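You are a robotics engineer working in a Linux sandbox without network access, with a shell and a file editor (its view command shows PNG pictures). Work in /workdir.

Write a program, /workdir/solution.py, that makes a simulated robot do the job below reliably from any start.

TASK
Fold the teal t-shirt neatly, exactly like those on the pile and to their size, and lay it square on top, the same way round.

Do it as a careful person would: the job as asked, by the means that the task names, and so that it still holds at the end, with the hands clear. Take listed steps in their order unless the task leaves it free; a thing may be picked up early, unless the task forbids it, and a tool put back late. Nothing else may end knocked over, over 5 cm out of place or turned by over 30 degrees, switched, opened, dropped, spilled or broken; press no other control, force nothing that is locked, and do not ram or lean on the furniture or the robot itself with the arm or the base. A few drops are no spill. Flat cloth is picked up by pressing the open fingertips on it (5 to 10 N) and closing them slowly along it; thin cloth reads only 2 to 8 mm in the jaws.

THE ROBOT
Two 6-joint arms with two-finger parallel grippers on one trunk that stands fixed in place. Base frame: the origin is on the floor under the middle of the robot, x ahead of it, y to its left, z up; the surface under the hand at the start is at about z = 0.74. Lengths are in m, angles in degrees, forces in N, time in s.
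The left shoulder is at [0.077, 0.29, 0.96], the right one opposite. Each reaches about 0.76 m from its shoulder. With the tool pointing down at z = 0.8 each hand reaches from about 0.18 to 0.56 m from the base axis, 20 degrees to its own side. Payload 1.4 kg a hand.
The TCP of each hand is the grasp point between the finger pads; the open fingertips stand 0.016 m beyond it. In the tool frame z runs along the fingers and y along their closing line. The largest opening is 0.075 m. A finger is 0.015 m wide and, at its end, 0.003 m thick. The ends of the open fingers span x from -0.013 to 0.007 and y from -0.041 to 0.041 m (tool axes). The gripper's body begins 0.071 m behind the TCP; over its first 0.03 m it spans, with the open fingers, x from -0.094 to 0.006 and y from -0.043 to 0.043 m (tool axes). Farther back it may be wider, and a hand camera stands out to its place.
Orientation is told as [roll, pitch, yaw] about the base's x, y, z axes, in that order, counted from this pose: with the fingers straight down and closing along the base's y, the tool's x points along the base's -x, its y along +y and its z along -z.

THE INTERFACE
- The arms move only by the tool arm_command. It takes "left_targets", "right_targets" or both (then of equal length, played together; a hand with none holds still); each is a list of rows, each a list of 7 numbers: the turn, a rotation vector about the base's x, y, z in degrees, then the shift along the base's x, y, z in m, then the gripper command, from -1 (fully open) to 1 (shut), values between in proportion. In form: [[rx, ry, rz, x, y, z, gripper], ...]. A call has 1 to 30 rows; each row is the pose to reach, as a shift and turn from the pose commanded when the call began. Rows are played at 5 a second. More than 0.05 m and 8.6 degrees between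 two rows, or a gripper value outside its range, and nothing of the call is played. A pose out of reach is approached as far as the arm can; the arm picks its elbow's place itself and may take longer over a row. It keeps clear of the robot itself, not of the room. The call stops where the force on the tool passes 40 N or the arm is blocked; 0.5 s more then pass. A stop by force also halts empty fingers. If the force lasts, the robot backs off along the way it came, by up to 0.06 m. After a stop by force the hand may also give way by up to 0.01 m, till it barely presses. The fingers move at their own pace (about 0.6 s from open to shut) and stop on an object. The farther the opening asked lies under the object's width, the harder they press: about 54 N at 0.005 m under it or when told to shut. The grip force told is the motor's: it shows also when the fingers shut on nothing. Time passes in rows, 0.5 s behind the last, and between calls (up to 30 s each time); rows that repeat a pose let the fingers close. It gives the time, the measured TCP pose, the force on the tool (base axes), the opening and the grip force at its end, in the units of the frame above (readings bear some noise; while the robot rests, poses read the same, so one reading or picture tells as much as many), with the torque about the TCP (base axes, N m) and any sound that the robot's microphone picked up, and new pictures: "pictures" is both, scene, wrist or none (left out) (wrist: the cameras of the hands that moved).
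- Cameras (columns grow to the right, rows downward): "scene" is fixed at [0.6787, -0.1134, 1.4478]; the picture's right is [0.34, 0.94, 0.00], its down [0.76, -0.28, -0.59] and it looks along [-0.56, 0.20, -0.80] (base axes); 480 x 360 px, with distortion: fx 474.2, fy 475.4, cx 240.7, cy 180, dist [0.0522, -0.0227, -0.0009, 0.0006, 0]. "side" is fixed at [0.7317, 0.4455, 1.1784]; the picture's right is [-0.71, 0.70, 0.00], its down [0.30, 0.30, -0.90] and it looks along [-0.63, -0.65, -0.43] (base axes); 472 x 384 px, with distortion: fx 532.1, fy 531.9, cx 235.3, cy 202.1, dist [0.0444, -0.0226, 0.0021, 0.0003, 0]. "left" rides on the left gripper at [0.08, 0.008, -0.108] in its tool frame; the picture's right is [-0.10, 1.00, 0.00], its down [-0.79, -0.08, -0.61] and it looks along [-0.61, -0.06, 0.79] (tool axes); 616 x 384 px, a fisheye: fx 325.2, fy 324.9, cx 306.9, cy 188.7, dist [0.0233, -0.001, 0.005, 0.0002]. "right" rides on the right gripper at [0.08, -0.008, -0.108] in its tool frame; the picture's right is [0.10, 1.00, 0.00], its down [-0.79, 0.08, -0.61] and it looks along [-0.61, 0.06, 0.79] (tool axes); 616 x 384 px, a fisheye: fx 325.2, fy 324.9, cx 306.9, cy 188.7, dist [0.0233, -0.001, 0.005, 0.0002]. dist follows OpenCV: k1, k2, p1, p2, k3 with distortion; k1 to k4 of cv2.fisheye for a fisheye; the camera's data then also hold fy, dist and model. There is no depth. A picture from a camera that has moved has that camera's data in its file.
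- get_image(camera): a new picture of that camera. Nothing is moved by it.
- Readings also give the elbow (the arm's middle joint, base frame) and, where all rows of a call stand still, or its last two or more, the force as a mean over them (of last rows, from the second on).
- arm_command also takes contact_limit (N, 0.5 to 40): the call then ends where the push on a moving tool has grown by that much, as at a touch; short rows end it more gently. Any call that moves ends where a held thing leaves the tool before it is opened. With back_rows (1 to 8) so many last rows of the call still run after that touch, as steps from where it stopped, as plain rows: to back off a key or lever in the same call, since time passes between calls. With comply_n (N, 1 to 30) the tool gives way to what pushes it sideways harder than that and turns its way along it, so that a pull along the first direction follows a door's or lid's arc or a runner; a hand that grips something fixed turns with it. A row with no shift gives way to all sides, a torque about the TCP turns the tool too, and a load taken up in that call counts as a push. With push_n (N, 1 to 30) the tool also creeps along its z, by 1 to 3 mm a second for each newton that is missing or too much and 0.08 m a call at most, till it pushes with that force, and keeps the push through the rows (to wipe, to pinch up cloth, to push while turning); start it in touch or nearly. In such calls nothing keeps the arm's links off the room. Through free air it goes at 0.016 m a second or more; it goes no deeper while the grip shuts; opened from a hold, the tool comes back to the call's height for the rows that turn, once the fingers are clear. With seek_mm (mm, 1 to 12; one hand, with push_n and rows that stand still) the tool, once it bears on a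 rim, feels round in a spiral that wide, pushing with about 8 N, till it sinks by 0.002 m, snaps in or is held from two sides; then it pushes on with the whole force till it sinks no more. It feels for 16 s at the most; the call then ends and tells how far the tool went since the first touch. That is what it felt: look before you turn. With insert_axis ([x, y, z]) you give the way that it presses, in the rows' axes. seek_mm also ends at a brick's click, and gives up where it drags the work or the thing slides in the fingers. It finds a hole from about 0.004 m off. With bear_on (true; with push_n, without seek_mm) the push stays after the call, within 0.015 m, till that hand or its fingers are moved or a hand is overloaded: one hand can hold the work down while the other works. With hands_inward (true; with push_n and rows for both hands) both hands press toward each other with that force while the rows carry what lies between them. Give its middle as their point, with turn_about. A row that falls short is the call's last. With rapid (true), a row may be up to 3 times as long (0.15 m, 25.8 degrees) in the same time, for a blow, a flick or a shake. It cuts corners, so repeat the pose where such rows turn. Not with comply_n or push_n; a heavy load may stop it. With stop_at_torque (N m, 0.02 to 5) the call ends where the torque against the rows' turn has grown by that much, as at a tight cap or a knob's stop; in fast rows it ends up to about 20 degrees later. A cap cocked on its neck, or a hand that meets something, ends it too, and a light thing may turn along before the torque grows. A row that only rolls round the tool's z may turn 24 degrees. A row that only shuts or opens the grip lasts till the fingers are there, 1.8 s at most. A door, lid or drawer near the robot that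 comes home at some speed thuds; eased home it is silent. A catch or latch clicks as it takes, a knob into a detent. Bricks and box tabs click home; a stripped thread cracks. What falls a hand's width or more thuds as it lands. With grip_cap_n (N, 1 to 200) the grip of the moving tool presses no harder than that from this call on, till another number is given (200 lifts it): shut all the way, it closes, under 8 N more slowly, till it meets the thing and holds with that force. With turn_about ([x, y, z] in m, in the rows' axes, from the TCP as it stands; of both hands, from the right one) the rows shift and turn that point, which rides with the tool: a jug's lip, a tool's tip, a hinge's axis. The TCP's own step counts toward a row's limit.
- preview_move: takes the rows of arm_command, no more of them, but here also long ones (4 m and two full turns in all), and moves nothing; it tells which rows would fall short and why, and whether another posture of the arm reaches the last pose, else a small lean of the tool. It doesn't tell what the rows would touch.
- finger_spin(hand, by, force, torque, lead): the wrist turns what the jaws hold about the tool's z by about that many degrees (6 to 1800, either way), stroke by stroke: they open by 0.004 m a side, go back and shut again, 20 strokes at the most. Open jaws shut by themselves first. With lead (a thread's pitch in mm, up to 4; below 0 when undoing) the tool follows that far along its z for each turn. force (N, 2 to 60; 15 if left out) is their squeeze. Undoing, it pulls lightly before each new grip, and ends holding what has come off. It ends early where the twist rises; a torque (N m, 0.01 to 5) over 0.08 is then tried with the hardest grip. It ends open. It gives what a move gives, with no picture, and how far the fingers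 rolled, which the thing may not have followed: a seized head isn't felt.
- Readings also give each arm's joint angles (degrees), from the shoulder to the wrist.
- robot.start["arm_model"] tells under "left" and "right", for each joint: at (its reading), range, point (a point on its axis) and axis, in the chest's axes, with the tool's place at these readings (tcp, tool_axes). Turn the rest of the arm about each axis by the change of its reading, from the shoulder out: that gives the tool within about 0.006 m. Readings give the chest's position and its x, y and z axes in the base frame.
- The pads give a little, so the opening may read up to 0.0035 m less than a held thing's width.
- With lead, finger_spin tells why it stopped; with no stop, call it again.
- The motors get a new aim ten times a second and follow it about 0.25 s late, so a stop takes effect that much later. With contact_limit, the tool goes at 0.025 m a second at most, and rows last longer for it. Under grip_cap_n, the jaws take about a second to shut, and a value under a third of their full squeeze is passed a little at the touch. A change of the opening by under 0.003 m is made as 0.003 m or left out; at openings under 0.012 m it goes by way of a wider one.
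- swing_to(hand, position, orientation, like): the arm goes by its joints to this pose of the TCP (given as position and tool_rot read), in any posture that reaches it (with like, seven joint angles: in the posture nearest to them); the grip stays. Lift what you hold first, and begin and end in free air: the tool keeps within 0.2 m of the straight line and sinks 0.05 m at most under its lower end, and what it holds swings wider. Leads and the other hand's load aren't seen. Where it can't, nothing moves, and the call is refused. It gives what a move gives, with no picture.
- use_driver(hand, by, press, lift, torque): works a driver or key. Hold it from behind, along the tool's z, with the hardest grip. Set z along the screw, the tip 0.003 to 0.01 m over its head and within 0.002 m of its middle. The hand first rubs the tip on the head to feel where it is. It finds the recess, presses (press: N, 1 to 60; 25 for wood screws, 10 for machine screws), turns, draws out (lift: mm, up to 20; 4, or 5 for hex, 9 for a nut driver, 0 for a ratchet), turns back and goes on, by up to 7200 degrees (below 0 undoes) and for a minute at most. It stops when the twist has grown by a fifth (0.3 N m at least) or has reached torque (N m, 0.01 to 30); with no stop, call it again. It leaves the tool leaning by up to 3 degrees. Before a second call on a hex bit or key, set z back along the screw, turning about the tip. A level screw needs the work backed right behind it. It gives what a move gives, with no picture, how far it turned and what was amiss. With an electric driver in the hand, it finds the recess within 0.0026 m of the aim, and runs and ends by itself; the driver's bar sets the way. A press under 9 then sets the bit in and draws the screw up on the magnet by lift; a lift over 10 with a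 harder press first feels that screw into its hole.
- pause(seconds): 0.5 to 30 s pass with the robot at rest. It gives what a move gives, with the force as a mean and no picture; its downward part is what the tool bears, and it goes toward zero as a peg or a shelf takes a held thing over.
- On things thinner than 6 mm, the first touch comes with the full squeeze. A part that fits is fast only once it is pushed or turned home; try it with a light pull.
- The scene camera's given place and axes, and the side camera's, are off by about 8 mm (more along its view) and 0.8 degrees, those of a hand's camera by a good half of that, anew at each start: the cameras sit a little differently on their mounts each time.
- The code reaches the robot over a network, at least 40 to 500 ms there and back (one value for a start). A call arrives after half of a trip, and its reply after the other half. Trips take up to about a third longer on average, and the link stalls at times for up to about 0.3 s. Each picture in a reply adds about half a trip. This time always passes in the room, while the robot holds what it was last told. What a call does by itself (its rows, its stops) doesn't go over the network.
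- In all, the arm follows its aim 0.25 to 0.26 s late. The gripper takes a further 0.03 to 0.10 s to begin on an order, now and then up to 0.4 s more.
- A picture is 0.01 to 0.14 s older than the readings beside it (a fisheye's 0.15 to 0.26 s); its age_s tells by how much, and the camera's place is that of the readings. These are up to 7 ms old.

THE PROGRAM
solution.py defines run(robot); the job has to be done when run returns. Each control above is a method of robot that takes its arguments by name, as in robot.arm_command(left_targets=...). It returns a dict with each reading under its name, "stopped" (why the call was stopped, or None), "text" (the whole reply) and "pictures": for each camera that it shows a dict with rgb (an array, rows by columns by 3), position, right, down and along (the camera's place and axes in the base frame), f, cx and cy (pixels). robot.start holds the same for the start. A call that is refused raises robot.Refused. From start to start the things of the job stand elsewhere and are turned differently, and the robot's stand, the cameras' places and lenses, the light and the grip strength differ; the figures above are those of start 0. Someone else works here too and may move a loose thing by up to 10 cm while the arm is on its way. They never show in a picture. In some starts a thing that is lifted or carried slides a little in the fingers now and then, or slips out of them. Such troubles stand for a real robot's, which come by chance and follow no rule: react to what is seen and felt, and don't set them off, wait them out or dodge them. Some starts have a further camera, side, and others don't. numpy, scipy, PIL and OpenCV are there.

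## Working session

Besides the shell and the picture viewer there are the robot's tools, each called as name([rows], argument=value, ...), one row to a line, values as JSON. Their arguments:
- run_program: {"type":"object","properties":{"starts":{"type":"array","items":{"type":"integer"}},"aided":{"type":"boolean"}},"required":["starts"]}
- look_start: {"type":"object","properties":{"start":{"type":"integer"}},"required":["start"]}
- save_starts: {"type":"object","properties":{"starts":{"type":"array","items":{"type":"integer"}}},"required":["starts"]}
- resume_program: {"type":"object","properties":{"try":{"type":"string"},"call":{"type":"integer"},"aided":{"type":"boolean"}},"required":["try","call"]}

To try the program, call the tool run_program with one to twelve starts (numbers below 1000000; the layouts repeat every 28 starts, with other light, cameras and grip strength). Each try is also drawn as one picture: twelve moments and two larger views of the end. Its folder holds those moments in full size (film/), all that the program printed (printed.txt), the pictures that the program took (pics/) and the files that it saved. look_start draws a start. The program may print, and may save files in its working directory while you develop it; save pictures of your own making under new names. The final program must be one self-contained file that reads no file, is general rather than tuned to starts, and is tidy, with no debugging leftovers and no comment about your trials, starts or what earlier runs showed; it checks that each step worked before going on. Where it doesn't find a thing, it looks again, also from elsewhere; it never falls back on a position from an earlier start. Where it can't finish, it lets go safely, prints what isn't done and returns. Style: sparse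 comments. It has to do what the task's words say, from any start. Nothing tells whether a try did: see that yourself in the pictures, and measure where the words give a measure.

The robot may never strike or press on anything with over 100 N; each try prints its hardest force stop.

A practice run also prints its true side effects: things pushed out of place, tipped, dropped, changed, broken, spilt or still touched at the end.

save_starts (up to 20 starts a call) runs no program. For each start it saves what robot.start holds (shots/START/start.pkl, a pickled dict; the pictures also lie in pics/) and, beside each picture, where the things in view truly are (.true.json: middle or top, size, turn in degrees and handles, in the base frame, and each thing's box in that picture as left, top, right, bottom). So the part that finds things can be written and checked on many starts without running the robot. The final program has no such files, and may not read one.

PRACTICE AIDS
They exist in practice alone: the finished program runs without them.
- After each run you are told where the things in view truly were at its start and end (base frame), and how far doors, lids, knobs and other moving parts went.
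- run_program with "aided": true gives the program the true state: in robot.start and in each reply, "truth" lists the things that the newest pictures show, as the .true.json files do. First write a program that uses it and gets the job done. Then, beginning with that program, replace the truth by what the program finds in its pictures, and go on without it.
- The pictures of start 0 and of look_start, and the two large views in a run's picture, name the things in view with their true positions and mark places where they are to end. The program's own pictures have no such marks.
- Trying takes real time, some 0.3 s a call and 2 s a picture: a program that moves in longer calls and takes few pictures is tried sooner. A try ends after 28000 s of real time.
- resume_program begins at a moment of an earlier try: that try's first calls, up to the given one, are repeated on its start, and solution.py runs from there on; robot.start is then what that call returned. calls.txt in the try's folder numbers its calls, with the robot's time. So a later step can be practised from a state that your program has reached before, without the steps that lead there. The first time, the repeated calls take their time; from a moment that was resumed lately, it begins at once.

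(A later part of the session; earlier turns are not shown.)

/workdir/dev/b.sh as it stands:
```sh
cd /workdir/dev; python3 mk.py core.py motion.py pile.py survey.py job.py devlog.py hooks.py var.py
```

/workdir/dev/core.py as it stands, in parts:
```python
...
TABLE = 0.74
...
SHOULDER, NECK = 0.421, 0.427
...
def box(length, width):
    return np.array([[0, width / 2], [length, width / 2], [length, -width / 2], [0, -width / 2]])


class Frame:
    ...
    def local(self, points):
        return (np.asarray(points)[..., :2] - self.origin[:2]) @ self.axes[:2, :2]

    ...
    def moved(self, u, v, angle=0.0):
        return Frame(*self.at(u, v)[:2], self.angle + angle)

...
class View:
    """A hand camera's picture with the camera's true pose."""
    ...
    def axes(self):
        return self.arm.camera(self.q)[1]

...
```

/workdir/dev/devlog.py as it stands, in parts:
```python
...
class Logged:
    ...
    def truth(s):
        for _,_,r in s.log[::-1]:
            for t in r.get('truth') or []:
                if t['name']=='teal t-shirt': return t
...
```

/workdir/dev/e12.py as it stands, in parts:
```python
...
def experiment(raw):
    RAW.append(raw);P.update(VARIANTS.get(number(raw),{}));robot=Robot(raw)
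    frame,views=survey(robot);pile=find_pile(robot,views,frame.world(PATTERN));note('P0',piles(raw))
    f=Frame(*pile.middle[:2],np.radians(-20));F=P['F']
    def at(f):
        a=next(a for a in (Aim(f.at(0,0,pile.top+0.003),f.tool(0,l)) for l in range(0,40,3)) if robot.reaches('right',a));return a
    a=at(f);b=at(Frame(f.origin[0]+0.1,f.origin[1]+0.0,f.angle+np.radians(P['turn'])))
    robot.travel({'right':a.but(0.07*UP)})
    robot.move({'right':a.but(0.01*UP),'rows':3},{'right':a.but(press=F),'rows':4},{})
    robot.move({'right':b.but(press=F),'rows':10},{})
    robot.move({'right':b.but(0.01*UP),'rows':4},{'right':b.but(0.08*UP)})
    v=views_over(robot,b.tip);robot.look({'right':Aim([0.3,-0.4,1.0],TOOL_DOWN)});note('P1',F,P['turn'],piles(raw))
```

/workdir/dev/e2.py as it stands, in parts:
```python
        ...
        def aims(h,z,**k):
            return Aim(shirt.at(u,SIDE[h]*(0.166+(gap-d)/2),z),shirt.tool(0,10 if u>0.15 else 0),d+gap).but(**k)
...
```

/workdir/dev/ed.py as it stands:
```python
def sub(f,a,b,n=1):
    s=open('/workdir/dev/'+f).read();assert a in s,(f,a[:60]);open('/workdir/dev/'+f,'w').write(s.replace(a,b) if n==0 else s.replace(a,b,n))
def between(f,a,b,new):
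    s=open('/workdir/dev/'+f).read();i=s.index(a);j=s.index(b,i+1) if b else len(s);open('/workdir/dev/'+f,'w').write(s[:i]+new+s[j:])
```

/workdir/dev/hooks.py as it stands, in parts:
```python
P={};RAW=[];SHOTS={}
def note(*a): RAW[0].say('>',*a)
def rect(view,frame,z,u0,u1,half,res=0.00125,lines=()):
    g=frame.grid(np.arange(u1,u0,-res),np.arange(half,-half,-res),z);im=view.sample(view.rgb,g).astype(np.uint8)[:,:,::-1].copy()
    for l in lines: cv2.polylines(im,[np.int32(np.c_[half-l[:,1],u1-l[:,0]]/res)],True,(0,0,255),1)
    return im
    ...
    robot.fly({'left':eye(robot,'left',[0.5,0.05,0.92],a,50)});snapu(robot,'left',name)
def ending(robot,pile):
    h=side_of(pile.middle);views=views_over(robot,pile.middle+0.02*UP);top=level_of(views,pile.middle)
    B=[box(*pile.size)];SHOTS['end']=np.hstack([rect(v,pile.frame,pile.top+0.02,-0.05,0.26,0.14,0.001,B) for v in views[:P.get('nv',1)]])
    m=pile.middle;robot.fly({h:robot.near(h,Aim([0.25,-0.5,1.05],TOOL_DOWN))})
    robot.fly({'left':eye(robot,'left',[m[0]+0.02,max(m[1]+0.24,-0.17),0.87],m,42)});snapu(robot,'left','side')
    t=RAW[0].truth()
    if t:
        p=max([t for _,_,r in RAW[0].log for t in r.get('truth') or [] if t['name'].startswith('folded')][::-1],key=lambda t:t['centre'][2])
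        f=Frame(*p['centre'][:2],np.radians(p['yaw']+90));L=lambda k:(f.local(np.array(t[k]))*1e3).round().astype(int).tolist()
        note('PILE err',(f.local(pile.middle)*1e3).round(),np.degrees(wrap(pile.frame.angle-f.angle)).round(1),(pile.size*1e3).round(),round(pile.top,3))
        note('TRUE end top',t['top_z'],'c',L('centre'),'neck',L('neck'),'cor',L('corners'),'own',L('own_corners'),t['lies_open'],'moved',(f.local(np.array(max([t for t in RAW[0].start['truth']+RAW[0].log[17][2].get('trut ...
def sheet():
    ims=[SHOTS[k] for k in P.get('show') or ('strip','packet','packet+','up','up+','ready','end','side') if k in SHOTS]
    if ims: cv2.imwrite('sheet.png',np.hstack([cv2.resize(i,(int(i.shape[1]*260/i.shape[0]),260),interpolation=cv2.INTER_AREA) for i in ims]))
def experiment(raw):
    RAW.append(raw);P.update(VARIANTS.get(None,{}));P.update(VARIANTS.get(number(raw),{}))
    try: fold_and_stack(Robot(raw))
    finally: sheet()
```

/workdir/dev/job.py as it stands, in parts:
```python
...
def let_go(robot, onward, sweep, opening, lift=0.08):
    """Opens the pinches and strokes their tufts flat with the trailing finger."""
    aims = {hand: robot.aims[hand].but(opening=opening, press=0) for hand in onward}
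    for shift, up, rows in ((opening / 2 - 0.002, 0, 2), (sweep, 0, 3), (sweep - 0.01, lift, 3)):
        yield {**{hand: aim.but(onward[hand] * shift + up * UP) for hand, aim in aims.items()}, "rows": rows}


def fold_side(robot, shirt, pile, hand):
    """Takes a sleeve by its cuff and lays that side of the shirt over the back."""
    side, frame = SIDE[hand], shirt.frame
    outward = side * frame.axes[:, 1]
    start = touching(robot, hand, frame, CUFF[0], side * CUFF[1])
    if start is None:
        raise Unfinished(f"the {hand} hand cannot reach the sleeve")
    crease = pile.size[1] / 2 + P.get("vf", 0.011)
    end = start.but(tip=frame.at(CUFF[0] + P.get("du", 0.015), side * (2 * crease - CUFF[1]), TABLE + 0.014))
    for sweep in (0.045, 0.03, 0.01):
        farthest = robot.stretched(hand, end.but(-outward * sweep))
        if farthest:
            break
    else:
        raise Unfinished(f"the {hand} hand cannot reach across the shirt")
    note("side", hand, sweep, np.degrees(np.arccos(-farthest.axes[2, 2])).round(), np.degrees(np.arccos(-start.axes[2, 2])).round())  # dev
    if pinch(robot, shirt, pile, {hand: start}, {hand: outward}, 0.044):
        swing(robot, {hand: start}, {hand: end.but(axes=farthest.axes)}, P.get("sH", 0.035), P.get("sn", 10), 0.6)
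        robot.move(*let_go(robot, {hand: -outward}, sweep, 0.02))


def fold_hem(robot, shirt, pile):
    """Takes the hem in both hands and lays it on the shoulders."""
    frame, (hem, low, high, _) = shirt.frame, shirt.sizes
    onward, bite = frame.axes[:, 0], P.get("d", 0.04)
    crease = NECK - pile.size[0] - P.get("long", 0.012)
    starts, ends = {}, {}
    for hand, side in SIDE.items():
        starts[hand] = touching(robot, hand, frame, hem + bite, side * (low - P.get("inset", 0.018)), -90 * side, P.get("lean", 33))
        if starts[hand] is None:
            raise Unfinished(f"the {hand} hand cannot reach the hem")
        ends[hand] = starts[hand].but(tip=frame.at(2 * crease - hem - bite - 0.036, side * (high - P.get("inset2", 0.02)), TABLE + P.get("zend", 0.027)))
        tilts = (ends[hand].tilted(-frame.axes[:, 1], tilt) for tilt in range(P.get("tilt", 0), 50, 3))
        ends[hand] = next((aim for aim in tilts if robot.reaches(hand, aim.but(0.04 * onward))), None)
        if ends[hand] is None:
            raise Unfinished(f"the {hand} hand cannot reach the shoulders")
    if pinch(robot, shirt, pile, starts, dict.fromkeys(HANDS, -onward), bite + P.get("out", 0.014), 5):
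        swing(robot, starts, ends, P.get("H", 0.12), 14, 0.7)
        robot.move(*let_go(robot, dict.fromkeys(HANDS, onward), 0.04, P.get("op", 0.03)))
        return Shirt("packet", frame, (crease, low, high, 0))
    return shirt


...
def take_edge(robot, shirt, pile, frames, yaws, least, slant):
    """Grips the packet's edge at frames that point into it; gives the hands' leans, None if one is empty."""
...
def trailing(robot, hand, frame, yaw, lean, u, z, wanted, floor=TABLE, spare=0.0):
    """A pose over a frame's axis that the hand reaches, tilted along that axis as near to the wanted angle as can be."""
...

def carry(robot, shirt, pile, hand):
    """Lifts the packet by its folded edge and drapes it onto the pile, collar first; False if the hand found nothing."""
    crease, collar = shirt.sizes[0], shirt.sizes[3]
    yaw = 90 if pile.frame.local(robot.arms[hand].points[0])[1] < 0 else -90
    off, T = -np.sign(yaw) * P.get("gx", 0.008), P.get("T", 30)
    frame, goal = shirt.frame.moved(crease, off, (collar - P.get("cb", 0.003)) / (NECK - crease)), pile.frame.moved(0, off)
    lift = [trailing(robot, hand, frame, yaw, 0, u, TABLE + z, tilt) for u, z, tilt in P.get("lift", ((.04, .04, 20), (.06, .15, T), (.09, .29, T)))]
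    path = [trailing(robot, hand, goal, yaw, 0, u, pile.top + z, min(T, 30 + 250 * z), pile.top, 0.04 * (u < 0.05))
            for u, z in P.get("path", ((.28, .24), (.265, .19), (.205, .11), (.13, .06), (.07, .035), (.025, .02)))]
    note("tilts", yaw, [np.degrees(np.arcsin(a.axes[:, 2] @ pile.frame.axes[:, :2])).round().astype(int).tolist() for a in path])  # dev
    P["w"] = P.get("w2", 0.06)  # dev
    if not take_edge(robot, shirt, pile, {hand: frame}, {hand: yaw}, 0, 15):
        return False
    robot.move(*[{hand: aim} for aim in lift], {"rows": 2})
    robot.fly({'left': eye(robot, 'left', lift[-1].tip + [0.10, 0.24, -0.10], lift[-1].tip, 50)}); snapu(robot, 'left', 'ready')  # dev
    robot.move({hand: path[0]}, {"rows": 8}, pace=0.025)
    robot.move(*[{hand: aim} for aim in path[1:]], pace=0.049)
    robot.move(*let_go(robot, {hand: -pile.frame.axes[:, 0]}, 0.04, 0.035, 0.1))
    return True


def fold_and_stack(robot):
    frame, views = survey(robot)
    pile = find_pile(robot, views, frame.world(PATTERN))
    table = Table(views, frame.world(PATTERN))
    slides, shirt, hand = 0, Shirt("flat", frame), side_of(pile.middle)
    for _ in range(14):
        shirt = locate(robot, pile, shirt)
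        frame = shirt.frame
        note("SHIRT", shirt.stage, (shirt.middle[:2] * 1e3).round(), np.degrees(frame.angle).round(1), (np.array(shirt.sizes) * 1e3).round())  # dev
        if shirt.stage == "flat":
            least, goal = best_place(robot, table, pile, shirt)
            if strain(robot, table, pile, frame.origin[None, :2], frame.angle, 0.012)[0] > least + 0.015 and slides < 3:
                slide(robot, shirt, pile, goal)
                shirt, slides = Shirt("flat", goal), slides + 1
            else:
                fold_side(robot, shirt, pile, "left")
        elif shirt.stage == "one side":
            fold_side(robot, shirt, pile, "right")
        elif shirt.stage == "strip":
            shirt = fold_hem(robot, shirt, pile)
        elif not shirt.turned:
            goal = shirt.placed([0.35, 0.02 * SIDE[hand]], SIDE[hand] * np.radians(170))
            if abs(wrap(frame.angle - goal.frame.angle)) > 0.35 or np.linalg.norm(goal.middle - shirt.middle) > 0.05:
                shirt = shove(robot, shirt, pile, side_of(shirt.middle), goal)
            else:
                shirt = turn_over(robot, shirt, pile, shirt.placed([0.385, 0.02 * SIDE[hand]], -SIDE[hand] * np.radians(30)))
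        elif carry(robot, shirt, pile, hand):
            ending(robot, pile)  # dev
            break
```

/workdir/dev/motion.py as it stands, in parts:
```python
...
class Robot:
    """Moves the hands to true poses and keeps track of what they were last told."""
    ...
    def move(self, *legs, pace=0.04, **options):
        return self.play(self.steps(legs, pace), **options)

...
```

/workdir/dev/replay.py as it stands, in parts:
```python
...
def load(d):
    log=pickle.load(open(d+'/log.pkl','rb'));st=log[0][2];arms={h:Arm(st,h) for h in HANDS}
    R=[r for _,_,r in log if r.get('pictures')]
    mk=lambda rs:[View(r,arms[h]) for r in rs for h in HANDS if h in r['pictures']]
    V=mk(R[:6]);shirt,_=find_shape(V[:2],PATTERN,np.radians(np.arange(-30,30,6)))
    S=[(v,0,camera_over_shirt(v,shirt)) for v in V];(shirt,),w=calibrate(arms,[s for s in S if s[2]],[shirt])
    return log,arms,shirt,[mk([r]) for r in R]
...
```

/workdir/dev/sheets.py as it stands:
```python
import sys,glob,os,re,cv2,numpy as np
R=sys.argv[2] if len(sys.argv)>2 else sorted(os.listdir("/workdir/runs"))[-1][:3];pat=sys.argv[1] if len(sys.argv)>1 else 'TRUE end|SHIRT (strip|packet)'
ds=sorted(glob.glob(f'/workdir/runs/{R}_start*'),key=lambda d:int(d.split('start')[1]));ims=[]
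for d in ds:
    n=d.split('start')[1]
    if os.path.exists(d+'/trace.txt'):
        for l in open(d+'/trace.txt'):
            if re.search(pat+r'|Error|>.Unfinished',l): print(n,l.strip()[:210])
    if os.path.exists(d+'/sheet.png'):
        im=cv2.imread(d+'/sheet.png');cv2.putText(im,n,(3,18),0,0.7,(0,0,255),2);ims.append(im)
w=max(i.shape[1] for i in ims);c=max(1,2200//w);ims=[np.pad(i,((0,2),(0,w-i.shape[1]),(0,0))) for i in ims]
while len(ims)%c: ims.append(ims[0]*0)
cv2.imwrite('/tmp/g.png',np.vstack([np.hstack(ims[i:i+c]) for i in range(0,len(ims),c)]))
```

run_program(starts=[1,2,3,4,8,9,29,30,31,32,36,37], aided=true)

```text
start 1: the program ran to its end; ended at 238 s after 91 calls; force stops 0; side effects: none; picture: runs/034_start1/film.png
truly, at the start (base frame, m): teal t-shirt middle [0.503, 0.077, 0.742], its own corners (two of the hem, then the upper outer ends) [[0.309, -0.132, 0.742], [0.243, 0.195, 0.742], [0.566, 0.347, 0.743], [0.665, -0.148, 0.743]], the middle of its top edge [0.702, 0.117, 0.742], 100% lying open; folded teal t-shirt middle [0.385, -0.306, 0.792], turned -118.0 degrees; folded teal t-shirt middle [0.391, -0.308, 0.771], turned -117.0 degrees; folded teal t-shirt middle [0.388, -0.301, 0.75], turned -119.0 degrees
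truly, at the end (base frame, m): teal t-shirt middle [0.383, -0.311, 0.82], its own corners (two of the hem, then the upper outer ends) [[0.475, -0.289, 0.807], [0.427, -0.4, 0.812], [0.455, -0.349, 0.816], [0.438, -0.371, 0.812]], the middle of its top edge [0.478, -0.38, 0.814], 28% lying open; folded teal t-shirt middle [0.385, -0.306, 0.792], turned -118.0 degrees; folded teal t-shirt middle [0.391, -0.308, 0.771], turned -117.0 degrees; folded teal t-shirt middle [0.388, -0.301, 0.75], turned -119.0 degrees

start 2: the program ran to its end; ended at 268 s after 92 calls; force stops 0; side effects: none; picture: runs/034_start2/film.png
truly, at the start (base frame, m): teal t-shirt middle [0.555, 0.153, 0.742], its own corners (two of the hem, then the upper outer ends) [[0.351, -0.046, 0.742], [0.301, 0.283, 0.742], [0.631, 0.419, 0.743], [0.706, -0.08, 0.743]], the middle of its top edge [0.756, 0.183, 0.742], 100% lying open; folded teal t-shirt middle [0.562, -0.273, 0.792], turned -106.0 degrees; folded teal t-shirt middle [0.571, -0.281, 0.771], turned -105.0 degrees; folded teal t-shirt middle [0.566, -0.273, 0.75], turned -107.0 degrees
truly, at the end (base frame, m): teal t-shirt middle [0.584, -0.288, 0.819], its own corners (two of the hem, then the upper outer ends) [[0.696, -0.291, 0.773], [0.645, -0.365, 0.806], [0.651, -0.3, 0.827], [0.655, -0.328, 0.824]], the middle of its top edge [0.677, -0.326, 0.824], 26% lying open; folded teal t-shirt middle [0.559, -0.272, 0.792], turned -106.0 degrees; folded teal t-shirt middle [0.57, -0.281, 0.771], turned -105.0 degrees; folded teal t-shirt middle [0.566, -0.273, 0.75], turned -107.0 degrees

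start 3: the program ran to its end; ended at 259 s after 99 calls; force stops 0; side effects: none; picture: runs/034_start3/film.png
truly, at the start (base frame, m): teal t-shirt middle [0.432, 0.071, 0.742], its own corners (two of the hem, then the upper outer ends) [[0.187, -0.075, 0.742], [0.215, 0.257, 0.742], [0.568, 0.313, 0.743], [0.525, -0.19, 0.743]], the middle of its top edge [0.634, 0.054, 0.742], 100% lying open; folded teal t-shirt middle [0.345, -0.4, 0.792], turned -115.0 degrees; folded teal t-shirt middle [0.351, -0.403, 0.771], turned -114.0 degrees; folded teal t-shirt middle [0.348, -0.394, 0.75], turned -117.0 degrees
truly, at the end (base frame, m): teal t-shirt middle [0.349, -0.397, 0.818], its own corners (two of the hem, then the upper outer ends) [[0.446, -0.36, 0.804], [0.405, -0.462, 0.804], [0.415, -0.406, 0.809], [0.393, -0.458, 0.82]], the middle of its top edge [0.456, -0.445, 0.792], 29% lying open; folded teal t-shirt middle [0.345, -0.4, 0.792], turned -115.0 degrees; folded teal t-shirt middle [0.351, -0.403, 0.771], turned -114.0 degrees; folded teal t-shirt middle [0.348, -0.394, 0.75], turned -117.0 degrees

start 4: the program ran to its end; ended at 279 s after 106 calls; force stops 0; side effects: none; picture: runs/034_start4/film.png
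truly, at the start (base frame, m): teal t-shirt middle [0.507, 0.106, 0.742], its own corners (two of the hem, then the upper outer ends) [[0.258, -0.033, 0.742], [0.296, 0.298, 0.742], [0.65, 0.344, 0.743], [0.592, -0.158, 0.743]], the middle of its top edge [0.709, 0.083, 0.742], 100% lying open; folded teal t-shirt middle [0.398, -0.348, 0.792], turned -78.0 degrees; folded teal t-shirt middle [0.41, -0.343, 0.771], turned -77.0 degrees; folded teal t-shirt middle [0.403, -0.338, 0.75], turned -79.0 degrees
truly, at the end (base frame, m): teal t-shirt middle [0.409, -0.356, 0.817], its own corners (two of the hem, then the upper outer ends) [[0.482, -0.265, 0.809], [0.474, -0.391, 0.812], [0.47, -0.319, 0.82], [0.49, -0.348, 0.803]], the middle of its top edge [0.522, -0.355, 0.789], 28% lying open; folded teal t-shirt middle [0.398, -0.348, 0.792], turned -78.0 degrees; folded teal t-shirt middle [0.41, -0.343, 0.771], turned -77.0 degrees; folded teal t-shirt middle [0.403, -0.338, 0.75], turned -79.0 degrees

start 8: the program ran to its end; ended at 245 s after 92 calls; force stops 0; side effects: none; picture: runs/034_start8/film.png
truly, at the start (base frame, m): teal t-shirt middle [0.537, 0.097, 0.742], its own corners (two of the hem, then the upper outer ends) [[0.326, -0.095, 0.742], [0.288, 0.236, 0.742], [0.623, 0.36, 0.743], [0.68, -0.141, 0.743]], the middle of its top edge [0.739, 0.12, 0.742], 100% lying open; folded teal t-shirt middle [0.505, -0.303, 0.792], turned -98.0 degrees; folded teal t-shirt middle [0.515, -0.312, 0.771], turned -97.0 degrees; folded teal t-shirt middle [0.509, -0.308, 0.75], turned -100.0 degrees
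truly, at the end (base frame, m): teal t-shirt middle [0.49, -0.299, 0.817], its own corners (two of the hem, then the upper outer ends) [[0.586, -0.294, 0.812], [0.584, -0.332, 0.808], [0.526, -0.292, 0.823], [0.531, -0.336, 0.816]], the middle of its top edge [0.605, -0.3, 0.804], 27% lying open; folded teal t-shirt middle [0.505, -0.303, 0.792], turned -98.0 degrees; folded teal t-shirt middle [0.515, -0.312, 0.771], turned -97.0 degrees; folded teal t-shirt middle [0.509, -0.308, 0.75], turned -100.0 degrees

start 9: the program ran to its end; ended at 279 s after 94 calls; force stops 0; side effects: none; picture: runs/034_start9/film.png
truly, at the start (base frame, m): teal t-shirt middle [0.464, 0.131, 0.742], its own corners (two of the hem, then the upper outer ends) [[0.25, -0.057, 0.742], [0.218, 0.275, 0.742], [0.554, 0.394, 0.743], [0.603, -0.109, 0.743]], the middle of its top edge [0.666, 0.151, 0.742], 100% lying open; folded teal t-shirt middle [0.523, -0.334, 0.792], turned -98.0 degrees; folded teal t-shirt middle [0.533, -0.343, 0.771], turned -97.0 degrees; folded teal t-shirt middle [0.527, -0.338, 0.75], turned -100.0 degrees
truly, at the end (base frame, m): teal t-shirt middle [0.526, -0.342, 0.82], its own corners (two of the hem, then the upper outer ends) [[0.623, -0.335, 0.811], [0.616, -0.387, 0.812], [0.575, -0.334, 0.829], [0.568, -0.373, 0.816]], the middle of its top edge [0.633, -0.378, 0.817], 26% lying open; folded teal t-shirt middle [0.523, -0.334, 0.792], turned -98.0 degrees; folded teal t-shirt middle [0.533, -0.343, 0.771], turned -97.0 degrees; folded teal t-shirt middle [0.527, -0.338, 0.75], turned -100.0 degrees
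solution.py:928: RuntimeWarning: invalid value encountered in arccos
  note("side", hand, sweep, np.degrees(np.arccos(-farthest.axes[2, 2])).round(), np.degrees(np.arccos(-start.axes[2, 2])).round())  # dev

start 29: the program ran to its end; ended at 258 s after 91 calls; force stops 0; side effects: none; picture: runs/034_start29/film.png
truly, at the start (base frame, m): teal t-shirt middle [0.503, 0.077, 0.742], its own corners (two of the hem, then the upper outer ends) [[0.309, -0.132, 0.742], [0.243, 0.195, 0.742], [0.566, 0.347, 0.743], [0.665, -0.148, 0.743]], the middle of its top edge [0.702, 0.117, 0.742], 100% lying open; folded teal t-shirt middle [0.385, -0.306, 0.792], turned -118.0 degrees; folded teal t-shirt middle [0.391, -0.308, 0.771], turned -117.0 degrees; folded teal t-shirt middle [0.388, -0.301, 0.75], turned -119.0 degrees
truly, at the end (base frame, m): teal t-shirt middle [0.389, -0.301, 0.818], its own corners (two of the hem, then the upper outer ends) [[0.495, -0.313, 0.812], [0.421, -0.394, 0.811], [0.435, -0.308, 0.823], [0.439, -0.359, 0.817]], the middle of its top edge [0.495, -0.346, 0.8], 29% lying open; folded teal t-shirt middle [0.385, -0.306, 0.792], turned -118.0 degrees; folded teal t-shirt middle [0.391, -0.308, 0.771], turned -117.0 degrees; folded teal t-shirt middle [0.388, -0.301, 0.75], turned -119.0 degrees

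start 30: the program ran to its end; ended at 261 s after 98 calls; force stops 0; side effects: none; picture: runs/034_start30/film.png
truly, at the start (base frame, m): teal t-shirt middle [0.555, 0.153, 0.742], its own corners (two of the hem, then the upper outer ends) [[0.351, -0.046, 0.742], [0.301, 0.283, 0.742], [0.631, 0.419, 0.743], [0.706, -0.08, 0.743]], the middle of its top edge [0.756, 0.183, 0.742], 100% lying open; folded teal t-shirt middle [0.562, -0.273, 0.792], turned -106.0 degrees; folded teal t-shirt middle [0.571, -0.281, 0.771], turned -105.0 degrees; folded teal t-shirt middle [0.566, -0.273, 0.75], turned -107.0 degrees
truly, at the end (base frame, m): teal t-shirt middle [0.569, -0.278, 0.82], its own corners (two of the hem, then the upper outer ends) [[0.67, -0.291, 0.816], [0.644, -0.358, 0.81], [0.633, -0.285, 0.822], [0.598, -0.284, 0.824]], the middle of its top edge [0.671, -0.307, 0.804], 27% lying open; folded teal t-shirt middle [0.562, -0.273, 0.792], turned -106.0 degrees; folded teal t-shirt middle [0.571, -0.281, 0.771], turned -105.0 degrees; folded teal t-shirt middle [0.566, -0.273, 0.75], turned -107.0 degrees

start 31: the program ran to its end; ended at 236 s after 91 calls; force stops 0; side effects: none; picture: runs/034_start31/film.png
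truly, at the start (base frame, m): teal t-shirt middle [0.432, 0.071, 0.742], its own corners (two of the hem, then the upper outer ends) [[0.187, -0.075, 0.742], [0.215, 0.257, 0.742], [0.568, 0.313, 0.743], [0.525, -0.19, 0.743]], the middle of its top edge [0.634, 0.055, 0.742], 100% lying open; folded teal t-shirt middle [0.345, -0.4, 0.792], turned -115.0 degrees; folded teal t-shirt middle [0.352, -0.403, 0.771], turned -114.0 degrees; folded teal t-shirt middle [0.348, -0.394, 0.75], turned -117.0 degrees
truly, at the end (base frame, m): teal t-shirt middle [0.342, -0.397, 0.819], its own corners (two of the hem, then the upper outer ends) [[0.456, -0.384, 0.812], [0.395, -0.447, 0.814], [0.407, -0.405, 0.813], [0.378, -0.439, 0.823]], the middle of its top edge [0.445, -0.454, 0.803], 29% lying open; folded teal t-shirt middle [0.345, -0.4, 0.792], turned -115.0 degrees; folded teal t-shirt middle [0.352, -0.403, 0.771], turned -114.0 degrees; folded teal t-shirt middle [0.348, -0.394, 0.75], turned -117.0 degrees

start 32: the program ran to its end; ended at 247 s after 93 calls; force stops 0; side effects: none; picture: runs/034_start32/film.png
truly, at the start (base frame, m): teal t-shirt middle [0.507, 0.106, 0.742], its own corners (two of the hem, then the upper outer ends) [[0.258, -0.033, 0.742], [0.296, 0.298, 0.742], [0.65, 0.344, 0.743], [0.592, -0.158, 0.743]], the middle of its top edge [0.709, 0.083, 0.742], 100% lying open; folded teal t-shirt middle [0.398, -0.348, 0.792], turned -78.0 degrees; folded teal t-shirt middle [0.41, -0.343, 0.771], turned -77.0 degrees; folded teal t-shirt middle [0.403, -0.338, 0.75], turned -79.0 degrees
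truly, at the end (base frame, m): teal t-shirt middle [0.392, -0.343, 0.819], its own corners (two of the hem, then the upper outer ends) [[0.448, -0.262, 0.804], [0.471, -0.356, 0.811], [0.449, -0.31, 0.81], [0.436, -0.361, 0.824]], the middle of its top edge [0.504, -0.304, 0.804], 27% lying open; folded teal t-shirt middle [0.398, -0.348, 0.792], turned -78.0 degrees; folded teal t-shirt middle [0.41, -0.343, 0.771], turned -77.0 degrees; folded teal t-shirt middle [0.403, -0.338, 0.75], turned -79.0 degrees

start 36: the program ran to its end; ended at 241 s after 91 calls; force stops 0; side effects: none; picture: runs/034_start36/film.png
truly, at the start (base frame, m): teal t-shirt middle [0.537, 0.097, 0.742], its own corners (two of the hem, then the upper outer ends) [[0.326, -0.095, 0.742], [0.288, 0.236, 0.742], [0.623, 0.36, 0.743], [0.68, -0.141, 0.743]], the middle of its top edge [0.739, 0.12, 0.742], 100% lying open; folded teal t-shirt middle [0.505, -0.303, 0.792], turned -98.0 degrees; folded teal t-shirt middle [0.515, -0.312, 0.771], turned -97.0 degrees; folded teal t-shirt middle [0.509, -0.308, 0.75], turned -100.0 degrees
truly, at the end (base frame, m): teal t-shirt middle [0.504, -0.304, 0.821], its own corners (two of the hem, then the upper outer ends) [[0.596, -0.279, 0.815], [0.584, -0.327, 0.815], [0.566, -0.274, 0.833], [0.558, -0.346, 0.814]], the middle of its top edge [0.624, -0.315, 0.814], 27% lying open; folded teal t-shirt middle [0.505, -0.303, 0.792], turned -98.0 degrees; folded teal t-shirt middle [0.515, -0.312, 0.771], turned -97.0 degrees; folded teal t-shirt middle [0.509, -0.308, 0.75], turned -100.0 degrees

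start 37: the program ran to its end; ended at 246 s after 94 calls; force stops 0; side effects: none; picture: runs/034_start37/film.png
truly, at the start (base frame, m): teal t-shirt middle [0.464, 0.131, 0.742], its own corners (two of the hem, then the upper outer ends) [[0.25, -0.057, 0.742], [0.218, 0.275, 0.742], [0.554, 0.394, 0.743], [0.603, -0.109, 0.743]], the middle of its top edge [0.666, 0.151, 0.742], 100% lying open; folded teal t-shirt middle [0.523, -0.334, 0.792], turned -98.0 degrees; folded teal t-shirt middle [0.533, -0.343, 0.771], turned -97.0 degrees; folded teal t-shirt middle [0.527, -0.338, 0.75], turned -100.0 degrees
truly, at the end (base frame, m): teal t-shirt middle [0.52, -0.343, 0.819], its own corners (two of the hem, then the upper outer ends) [[0.62, -0.315, 0.809], [0.591, -0.418, 0.811], [0.586, -0.333, 0.814], [0.574, -0.388, 0.814]], the middle of its top edge [0.628, -0.368, 0.804], 27% lying open; folded teal t-shirt middle [0.523, -0.334, 0.792], turned -98.0 degrees; folded teal t-shirt middle [0.533, -0.343, 0.771], turned -97.0 degrees; folded teal t-shirt middle [0.527, -0.338, 0.75], turned -100.0 degrees
```

```bash
cd /workdir/dev; cat > end.sh <<'E'
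python3 sheets.py '^> (TRUE end|PILE err)' $1 | sed 's/own.*moved/mv/; s/> //; s/TRUE end //; s/PILE err //; s/, /,/g' | awk '{if($1!=p&&NR>1)print ""; if($1==p)$1=""; else p=$1; printf "%s ",$0}' | cut -c1-200; echo
E
sh end.sh
```

```text
1 [-3.  1.] 1.1 [210. 180.] 0.796  top 0.845 c [1,-5] neck [117,-22] cor [[97,-116],[112,82],[-99,72],[-106,-76]] mv [-0. -0.] 
2 [ 1. 13.] 2.7 [205. 179.] 0.804  top 0.845 c [28,-8] neck [128,-19] cor [[90,-124],[115,99],[-50,64],[-94,-34]] mv [-3. 0.] 
3 [-14. -11.] -0.6 [205. 179.] 0.8  top 0.843 c [2,4] neck [120,6] cor [[122,-91],[103,105],[-100,77],[-90,-85]] mv [-0. -0.] 
4 [-8.  2.] 1.1 [207. 178.] 0.796  top 0.844 c [9,-10] neck [120,-33] cor [[-107,-81],[98,-127],[113,92],[-78,79]] mv [-0. -0.] 
8 [-12.  -5.] 0.9 [201. 177.] 0.808  top 0.839 c [-15,2] neck [99,17] cor [[104,-73],[71,109],[-117,76],[-106,-91]] mv [-0. -0.] 
9 [-14.  -5.] 0.3 [204. 177.] 0.8  top 0.846 c [4,-8] neck [115,-28] cor [[100,-103],[115,75],[-81,73],[-101,-82]] mv [-0. -0.] 
29 [-3.  1.] 1.0 [208. 180.] 0.798  top 0.841 c [1,6] neck [116,16] cor [[110,-87],[88,117],[-104,77],[-94,-81]] mv [-0. -0.] 
30 [4. 1.] 1.1 [205. 177.] 0.804  top 0.845 c [8,-3] neck [114,-3] cor [[106,-108],[115,82],[-84,87],[-90,-75]] mv [-0. -0.] 
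31 [-3. -5.] 0.0 [205. 178.] 0.8  top 0.84 c [-4,1] neck [113,-7] cor [[104,-104],[101,100],[-100,84],[-105,-80]] mv [-0. -0.] 
32 [-9.  4.] 1.8 [205. 177.] 0.8  top 0.841 c [-5,6] neck [113,21] cor [[-102,-77],[118,-76],[96,108],[-112,75]] mv [-0. -0.] 
36 [-8. -6.] 0.6 [206. 180.] 0.8  top 0.845 c [-1,-1] neck [120,5] cor [[113,-91],[103,96],[-98,76],[-103,-74]] mv [-0. -0.] 
37 [-17.  -2.] 1.3 [207. 181.] 0.796  top 0.841 c [-2,-9] neck [109,-19] cor [[93,-117],[112,78],[-96,76],[-112,-80]] mv [-0. -0.] 
```

View /tmp/g.png

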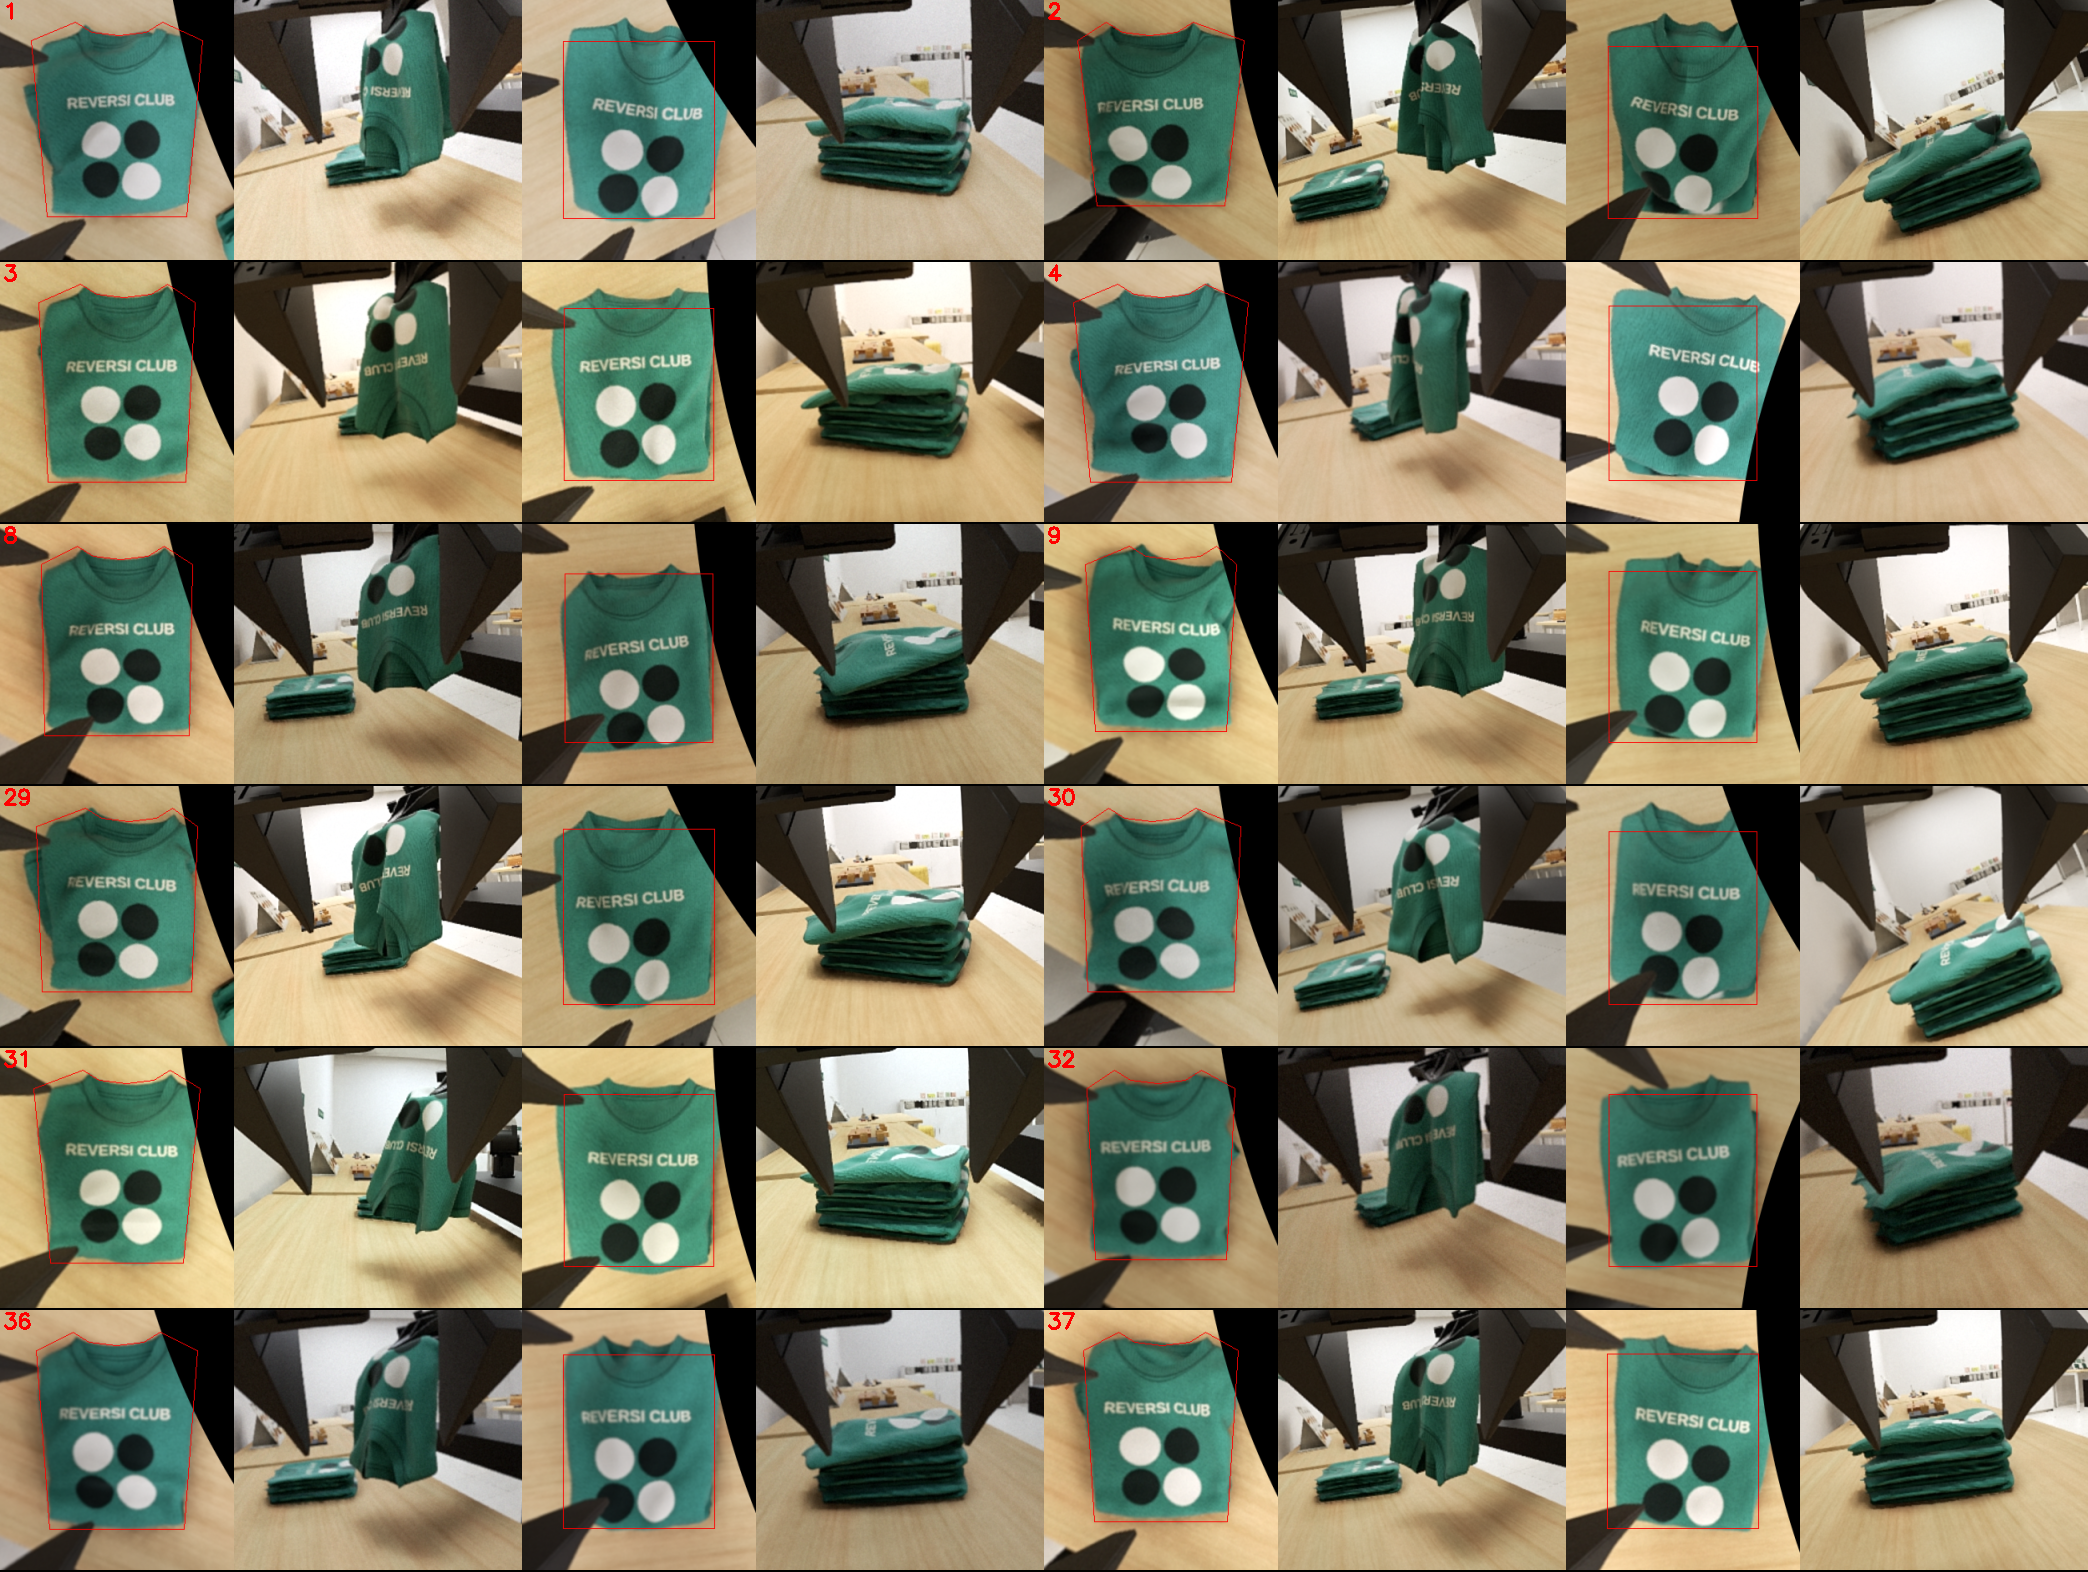

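```bash
cd /workdir/dev; cat replay.py; cat > t12.py <<'E'
import sys,glob,pickle,re,numpy as np
for d in sorted(glob.glob(f'/workdir/runs/{sys.argv[1]}_start*'),key=lambda d:int(d.split('start')[1])):
    L=pickle.load(open(d+'/log.pkl','rb'));T=open(d+'/trace.txt').read()
    i=[n for n,(k,_,_) in enumerate(L) if k=='get_image'][0]
    sh=lambda r:[t for t in r.get('truth') or [] if t['name']=='teal t-shirt']
    t=sh(L[i][2])[0];g=np.array(L[i-1][2]['right_position'])
    m=re.findall(r'SHIRT packet \[\s*(\S+)\s+(\S+)\s*\] (\S+) \[(.*)\]',T)[-1];a=np.radians(float(m[2]));v=np.array([-np.sin(a),np.cos(a),0]);u=np.array([np.cos(a),np.sin(a),0])
    up=eval(re.findall(r'TRUE up \S+ (.*)',T)[-1]);end=re.findall(r'neck \[(\S+), (\S+)\] cor (.*) own',T)[-1];pe=re.findall(r'PILE err \[\s*(\S+)\s+(\S+)\s*\] (\S+)',T)[-1]
    c=np.array(eval(end[2]));fold=c[c[:,0]<0][:,1].mean();shd=c[c[:,0]>0][:,1].mean()
    print(d.split('start')[1],re.findall(r'tilts (\S+)',T)[0],'up neck',up[4][1],'fit',m[3].split()[-1],'| hang neck v %.0f u %.0f z %.0f centre v %.0f'%((t['neck']-g)@v*1e3,(t['neck']-g)@u*1e3,(t['neck']-g)[2]*1e3,(t['centre']-g)@v*1e3),'| pile v',pe[1],pe[2],'| end neck',end[1],'shoulders %.0f fold %.0f'%(shd,fold))
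E
python3 t12.py 034
```

```text
import pickle,glob,sys,time
exec(''.join(open('/workdir/dev/'+n).read() for n in ('core.py','motion.py','survey.py','pile.py')))
np.set_printoptions(suppress=True,linewidth=200,precision=1)
def load(d):
    log=pickle.load(open(d+'/log.pkl','rb'));st=log[0][2];arms={h:Arm(st,h) for h in HANDS}
    R=[r for _,_,r in log if r.get('pictures')]
    mk=lambda rs:[View(r,arms[h]) for r in rs for h in HANDS if h in r['pictures']]
    V=mk(R[:6]);shirt,_=find_shape(V[:2],PATTERN,np.radians(np.arange(-30,30,6)))
    S=[(v,0,camera_over_shirt(v,shirt)) for v in V];(shirt,),w=calibrate(arms,[s for s in S if s[2]],[shirt])
    return log,arms,shirt,[mk([r]) for r in R]
def ptruth(log):
    t=max([t for _,_,r in log for t in r.get('truth') or [] if t['name'].startswith('folded')],key=lambda t:t['centre'][2])
    return Frame(*t['centre'][:2],np.radians(t['yaw']+90))
1 90 up neck -7 fit -2. | hang neck v -8 u 85 z -203 centre v 4 | pile v 1. 1.1 | end neck -22 shoulders -17 fold -2
2 90 up neck 4 fit 14. | hang neck v -20 u 60 z -217 centre v -4 | pile v 13. 2.7 | end neck -19 shoulders -12 fold 15
3 90 up neck -2 fit -8. | hang neck v 27 u 44 z -205 centre v 17 | pile v -11. -0.6 | end neck 6 shoulders 7 fold -4
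4 -90 up neck -9 fit -1. | hang neck v -39 u 7 z -212 centre v -7 | pile v 2. 1.1 | end neck -33 shoulders -18 fold -1
8 90 up neck -3 fit -5. | hang neck v 37 u 64 z -185 centre v 22 | pile v -5. 0.9 | end neck 17 shoulders 18 fold -8
9 90 up neck -28 fit -14. | hang neck v 4 u 63 z -205 centre v 8 | pile v -5. 0.3 | end neck -28 shoulders -14 fold -4
29 90 up neck -14 fit -14. | hang neck v 6 u 75 z -190 centre v 10 | pile v 1. 1.0 | end neck 16 shoulders 15 fold -2
30 90 up neck 13 fit 10. | hang neck v 11 u 39 z -213 centre v -1 | pile v 1. 1.1 | end neck -3 shoulders -13 fold 6
31 90 up neck -7 fit -12. | hang neck v -9 u 60 z -181 centre v 12 | pile v -5. 0.0 | end neck -7 shoulders -2 fold 2
32 -90 up neck -2 fit 3. | hang neck v 24 u 47 z -185 centre v 6 | pile v 4. 1.8 | end neck 21 shoulders 16 fold -1
36 90 up neck 6 fit 1. | hang neck v 24 u 84 z -171 centre v 19 | pile v -6. 0.6 | end neck 5 shoulders 2 fold 1
37 90 up neck -12 fit -1. | hang neck v -0 u 67 z -195 centre v 5 | pile v -2. 1.3 | end neck -19 shoulders -20 fold -2
```

```bash
cd /workdir/dev; python3 - <<'E'
from ed import *
between('job.py','def carry','def fold_and_stack','''def carry(robot, shirt, pile, hand):
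    """Lifts the packet by its folded edge and drapes it onto the pile, collar first; False if the hand found nothing."""
    crease, collar = shirt.sizes[0], shirt.sizes[3]
    yaw = 90 if pile.frame.local(robot.arms[hand].points[0])[1] < 0 else -90
    off = -np.sign(yaw) * P.get("gx", 0.008)
    frame, goal = shirt.frame.moved(crease, off, (collar - P.get("cb", 0.003)) / (NECK - crease)), pile.frame.moved(P.get("back", -0.008), off)
    lift = [trailing(robot, hand, frame, yaw, 0, u, TABLE + z, tilt) for u, z, tilt in ((.04, .03, 35), (.05, .10, 60), (.07, .2, 65), (.09, .29, 65))]
    path = [trailing(robot, hand, goal, yaw, 0, u, pile.top + z, tilt, pile.top, 0.04 * (u < 0.05))
            for u, z, tilt in ((.28, .24, 60), (.265, .19, 60), (.205, .11, 55), (.13, .06, 45), (.07, .035, 40), (.025, .02, 35))]
    note("tilts", yaw, [np.degrees(np.arcsin(a.axes[:, 2] @ pile.frame.axes[:, :2])).round().astype(int).tolist() for a in path])  # dev
    P["w"] = 0.074  # dev
    if not take_edge(robot, shirt, pile, {hand: frame}, {hand: yaw}, 0, 15):
        return False
    robot.move(*[{hand: aim} for aim in lift], {"rows": 2})
    robot.move({hand: path[0]}, {"rows": 8}, pace=0.025)
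    robot.move(*[{hand: aim} for aim in path[1:]], pace=0.049)
    hold(robot, hand, pile)  # dev
    robot.move(*let_go(robot, {hand: -pile.frame.axes[:, 0]}, 0.04, 0.035, 0.1))
    return True


''')
sub('hooks.py','def ending','''def hold(robot,hand,pile):
    robot.move({hand:robot.aims[hand],'rows':2},pictures='wrist');v=View(robot.reply,robot.arms[hand]);t=RAW[0].truth()
    SHOTS['raw']=cv2.rotate(v.rgb[:,:,::-1].copy(),cv2.ROTATE_90_CLOCKWISE)
    SHOTS['hold']=rect(v,pile.frame,pile.top+0.03,-0.05,0.26,0.14,0.001,[box(*pile.size)])
    RAW[0].keep=(v,pile)
    if t: note('HOLD neck',(pile.frame.local(np.array(t['neck']))*1e3).round())
def ending''')
sub('hooks.py',"    finally: sheet()","    finally: sheet();_pickle.dump([(h,a.errors) for h,a in robot.arms.items()],open('errors.pkl','wb'))")
sub('hooks.py',"try: fold_and_stack(Robot(raw))","robot=Robot(raw)\n    try: fold_and_stack(robot)")
sub('hooks.py',"note('PILE err'","note('PILEF',pile.frame.origin[:2].tolist(),pile.frame.angle,pile.size.tolist(),pile.top);note('PILE err'")
s=open('job.py').read()
s=s.replace('np.degrees(np.arccos(-farthest.axes[2, 2])).round(), np.degrees(np.arccos(-start.axes[2, 2])).round())','farthest.axes[2, 2].round(2))')
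s=s.replace('P.get("du", 0.015)','P.get("du", 0.01)').replace('P.get("long", 0.012)','P.get("long", 0.006)').replace('P.get("vf", 0.011)','P.get("vf", 0.006)')
open('job.py','w').write(s)
E
cat > var.py <<'E'
VARIANTS={None:{'nv':1,'show':('up','raw','hold','end','side')}}
E
./b.sh
```

```text
46 keys
```

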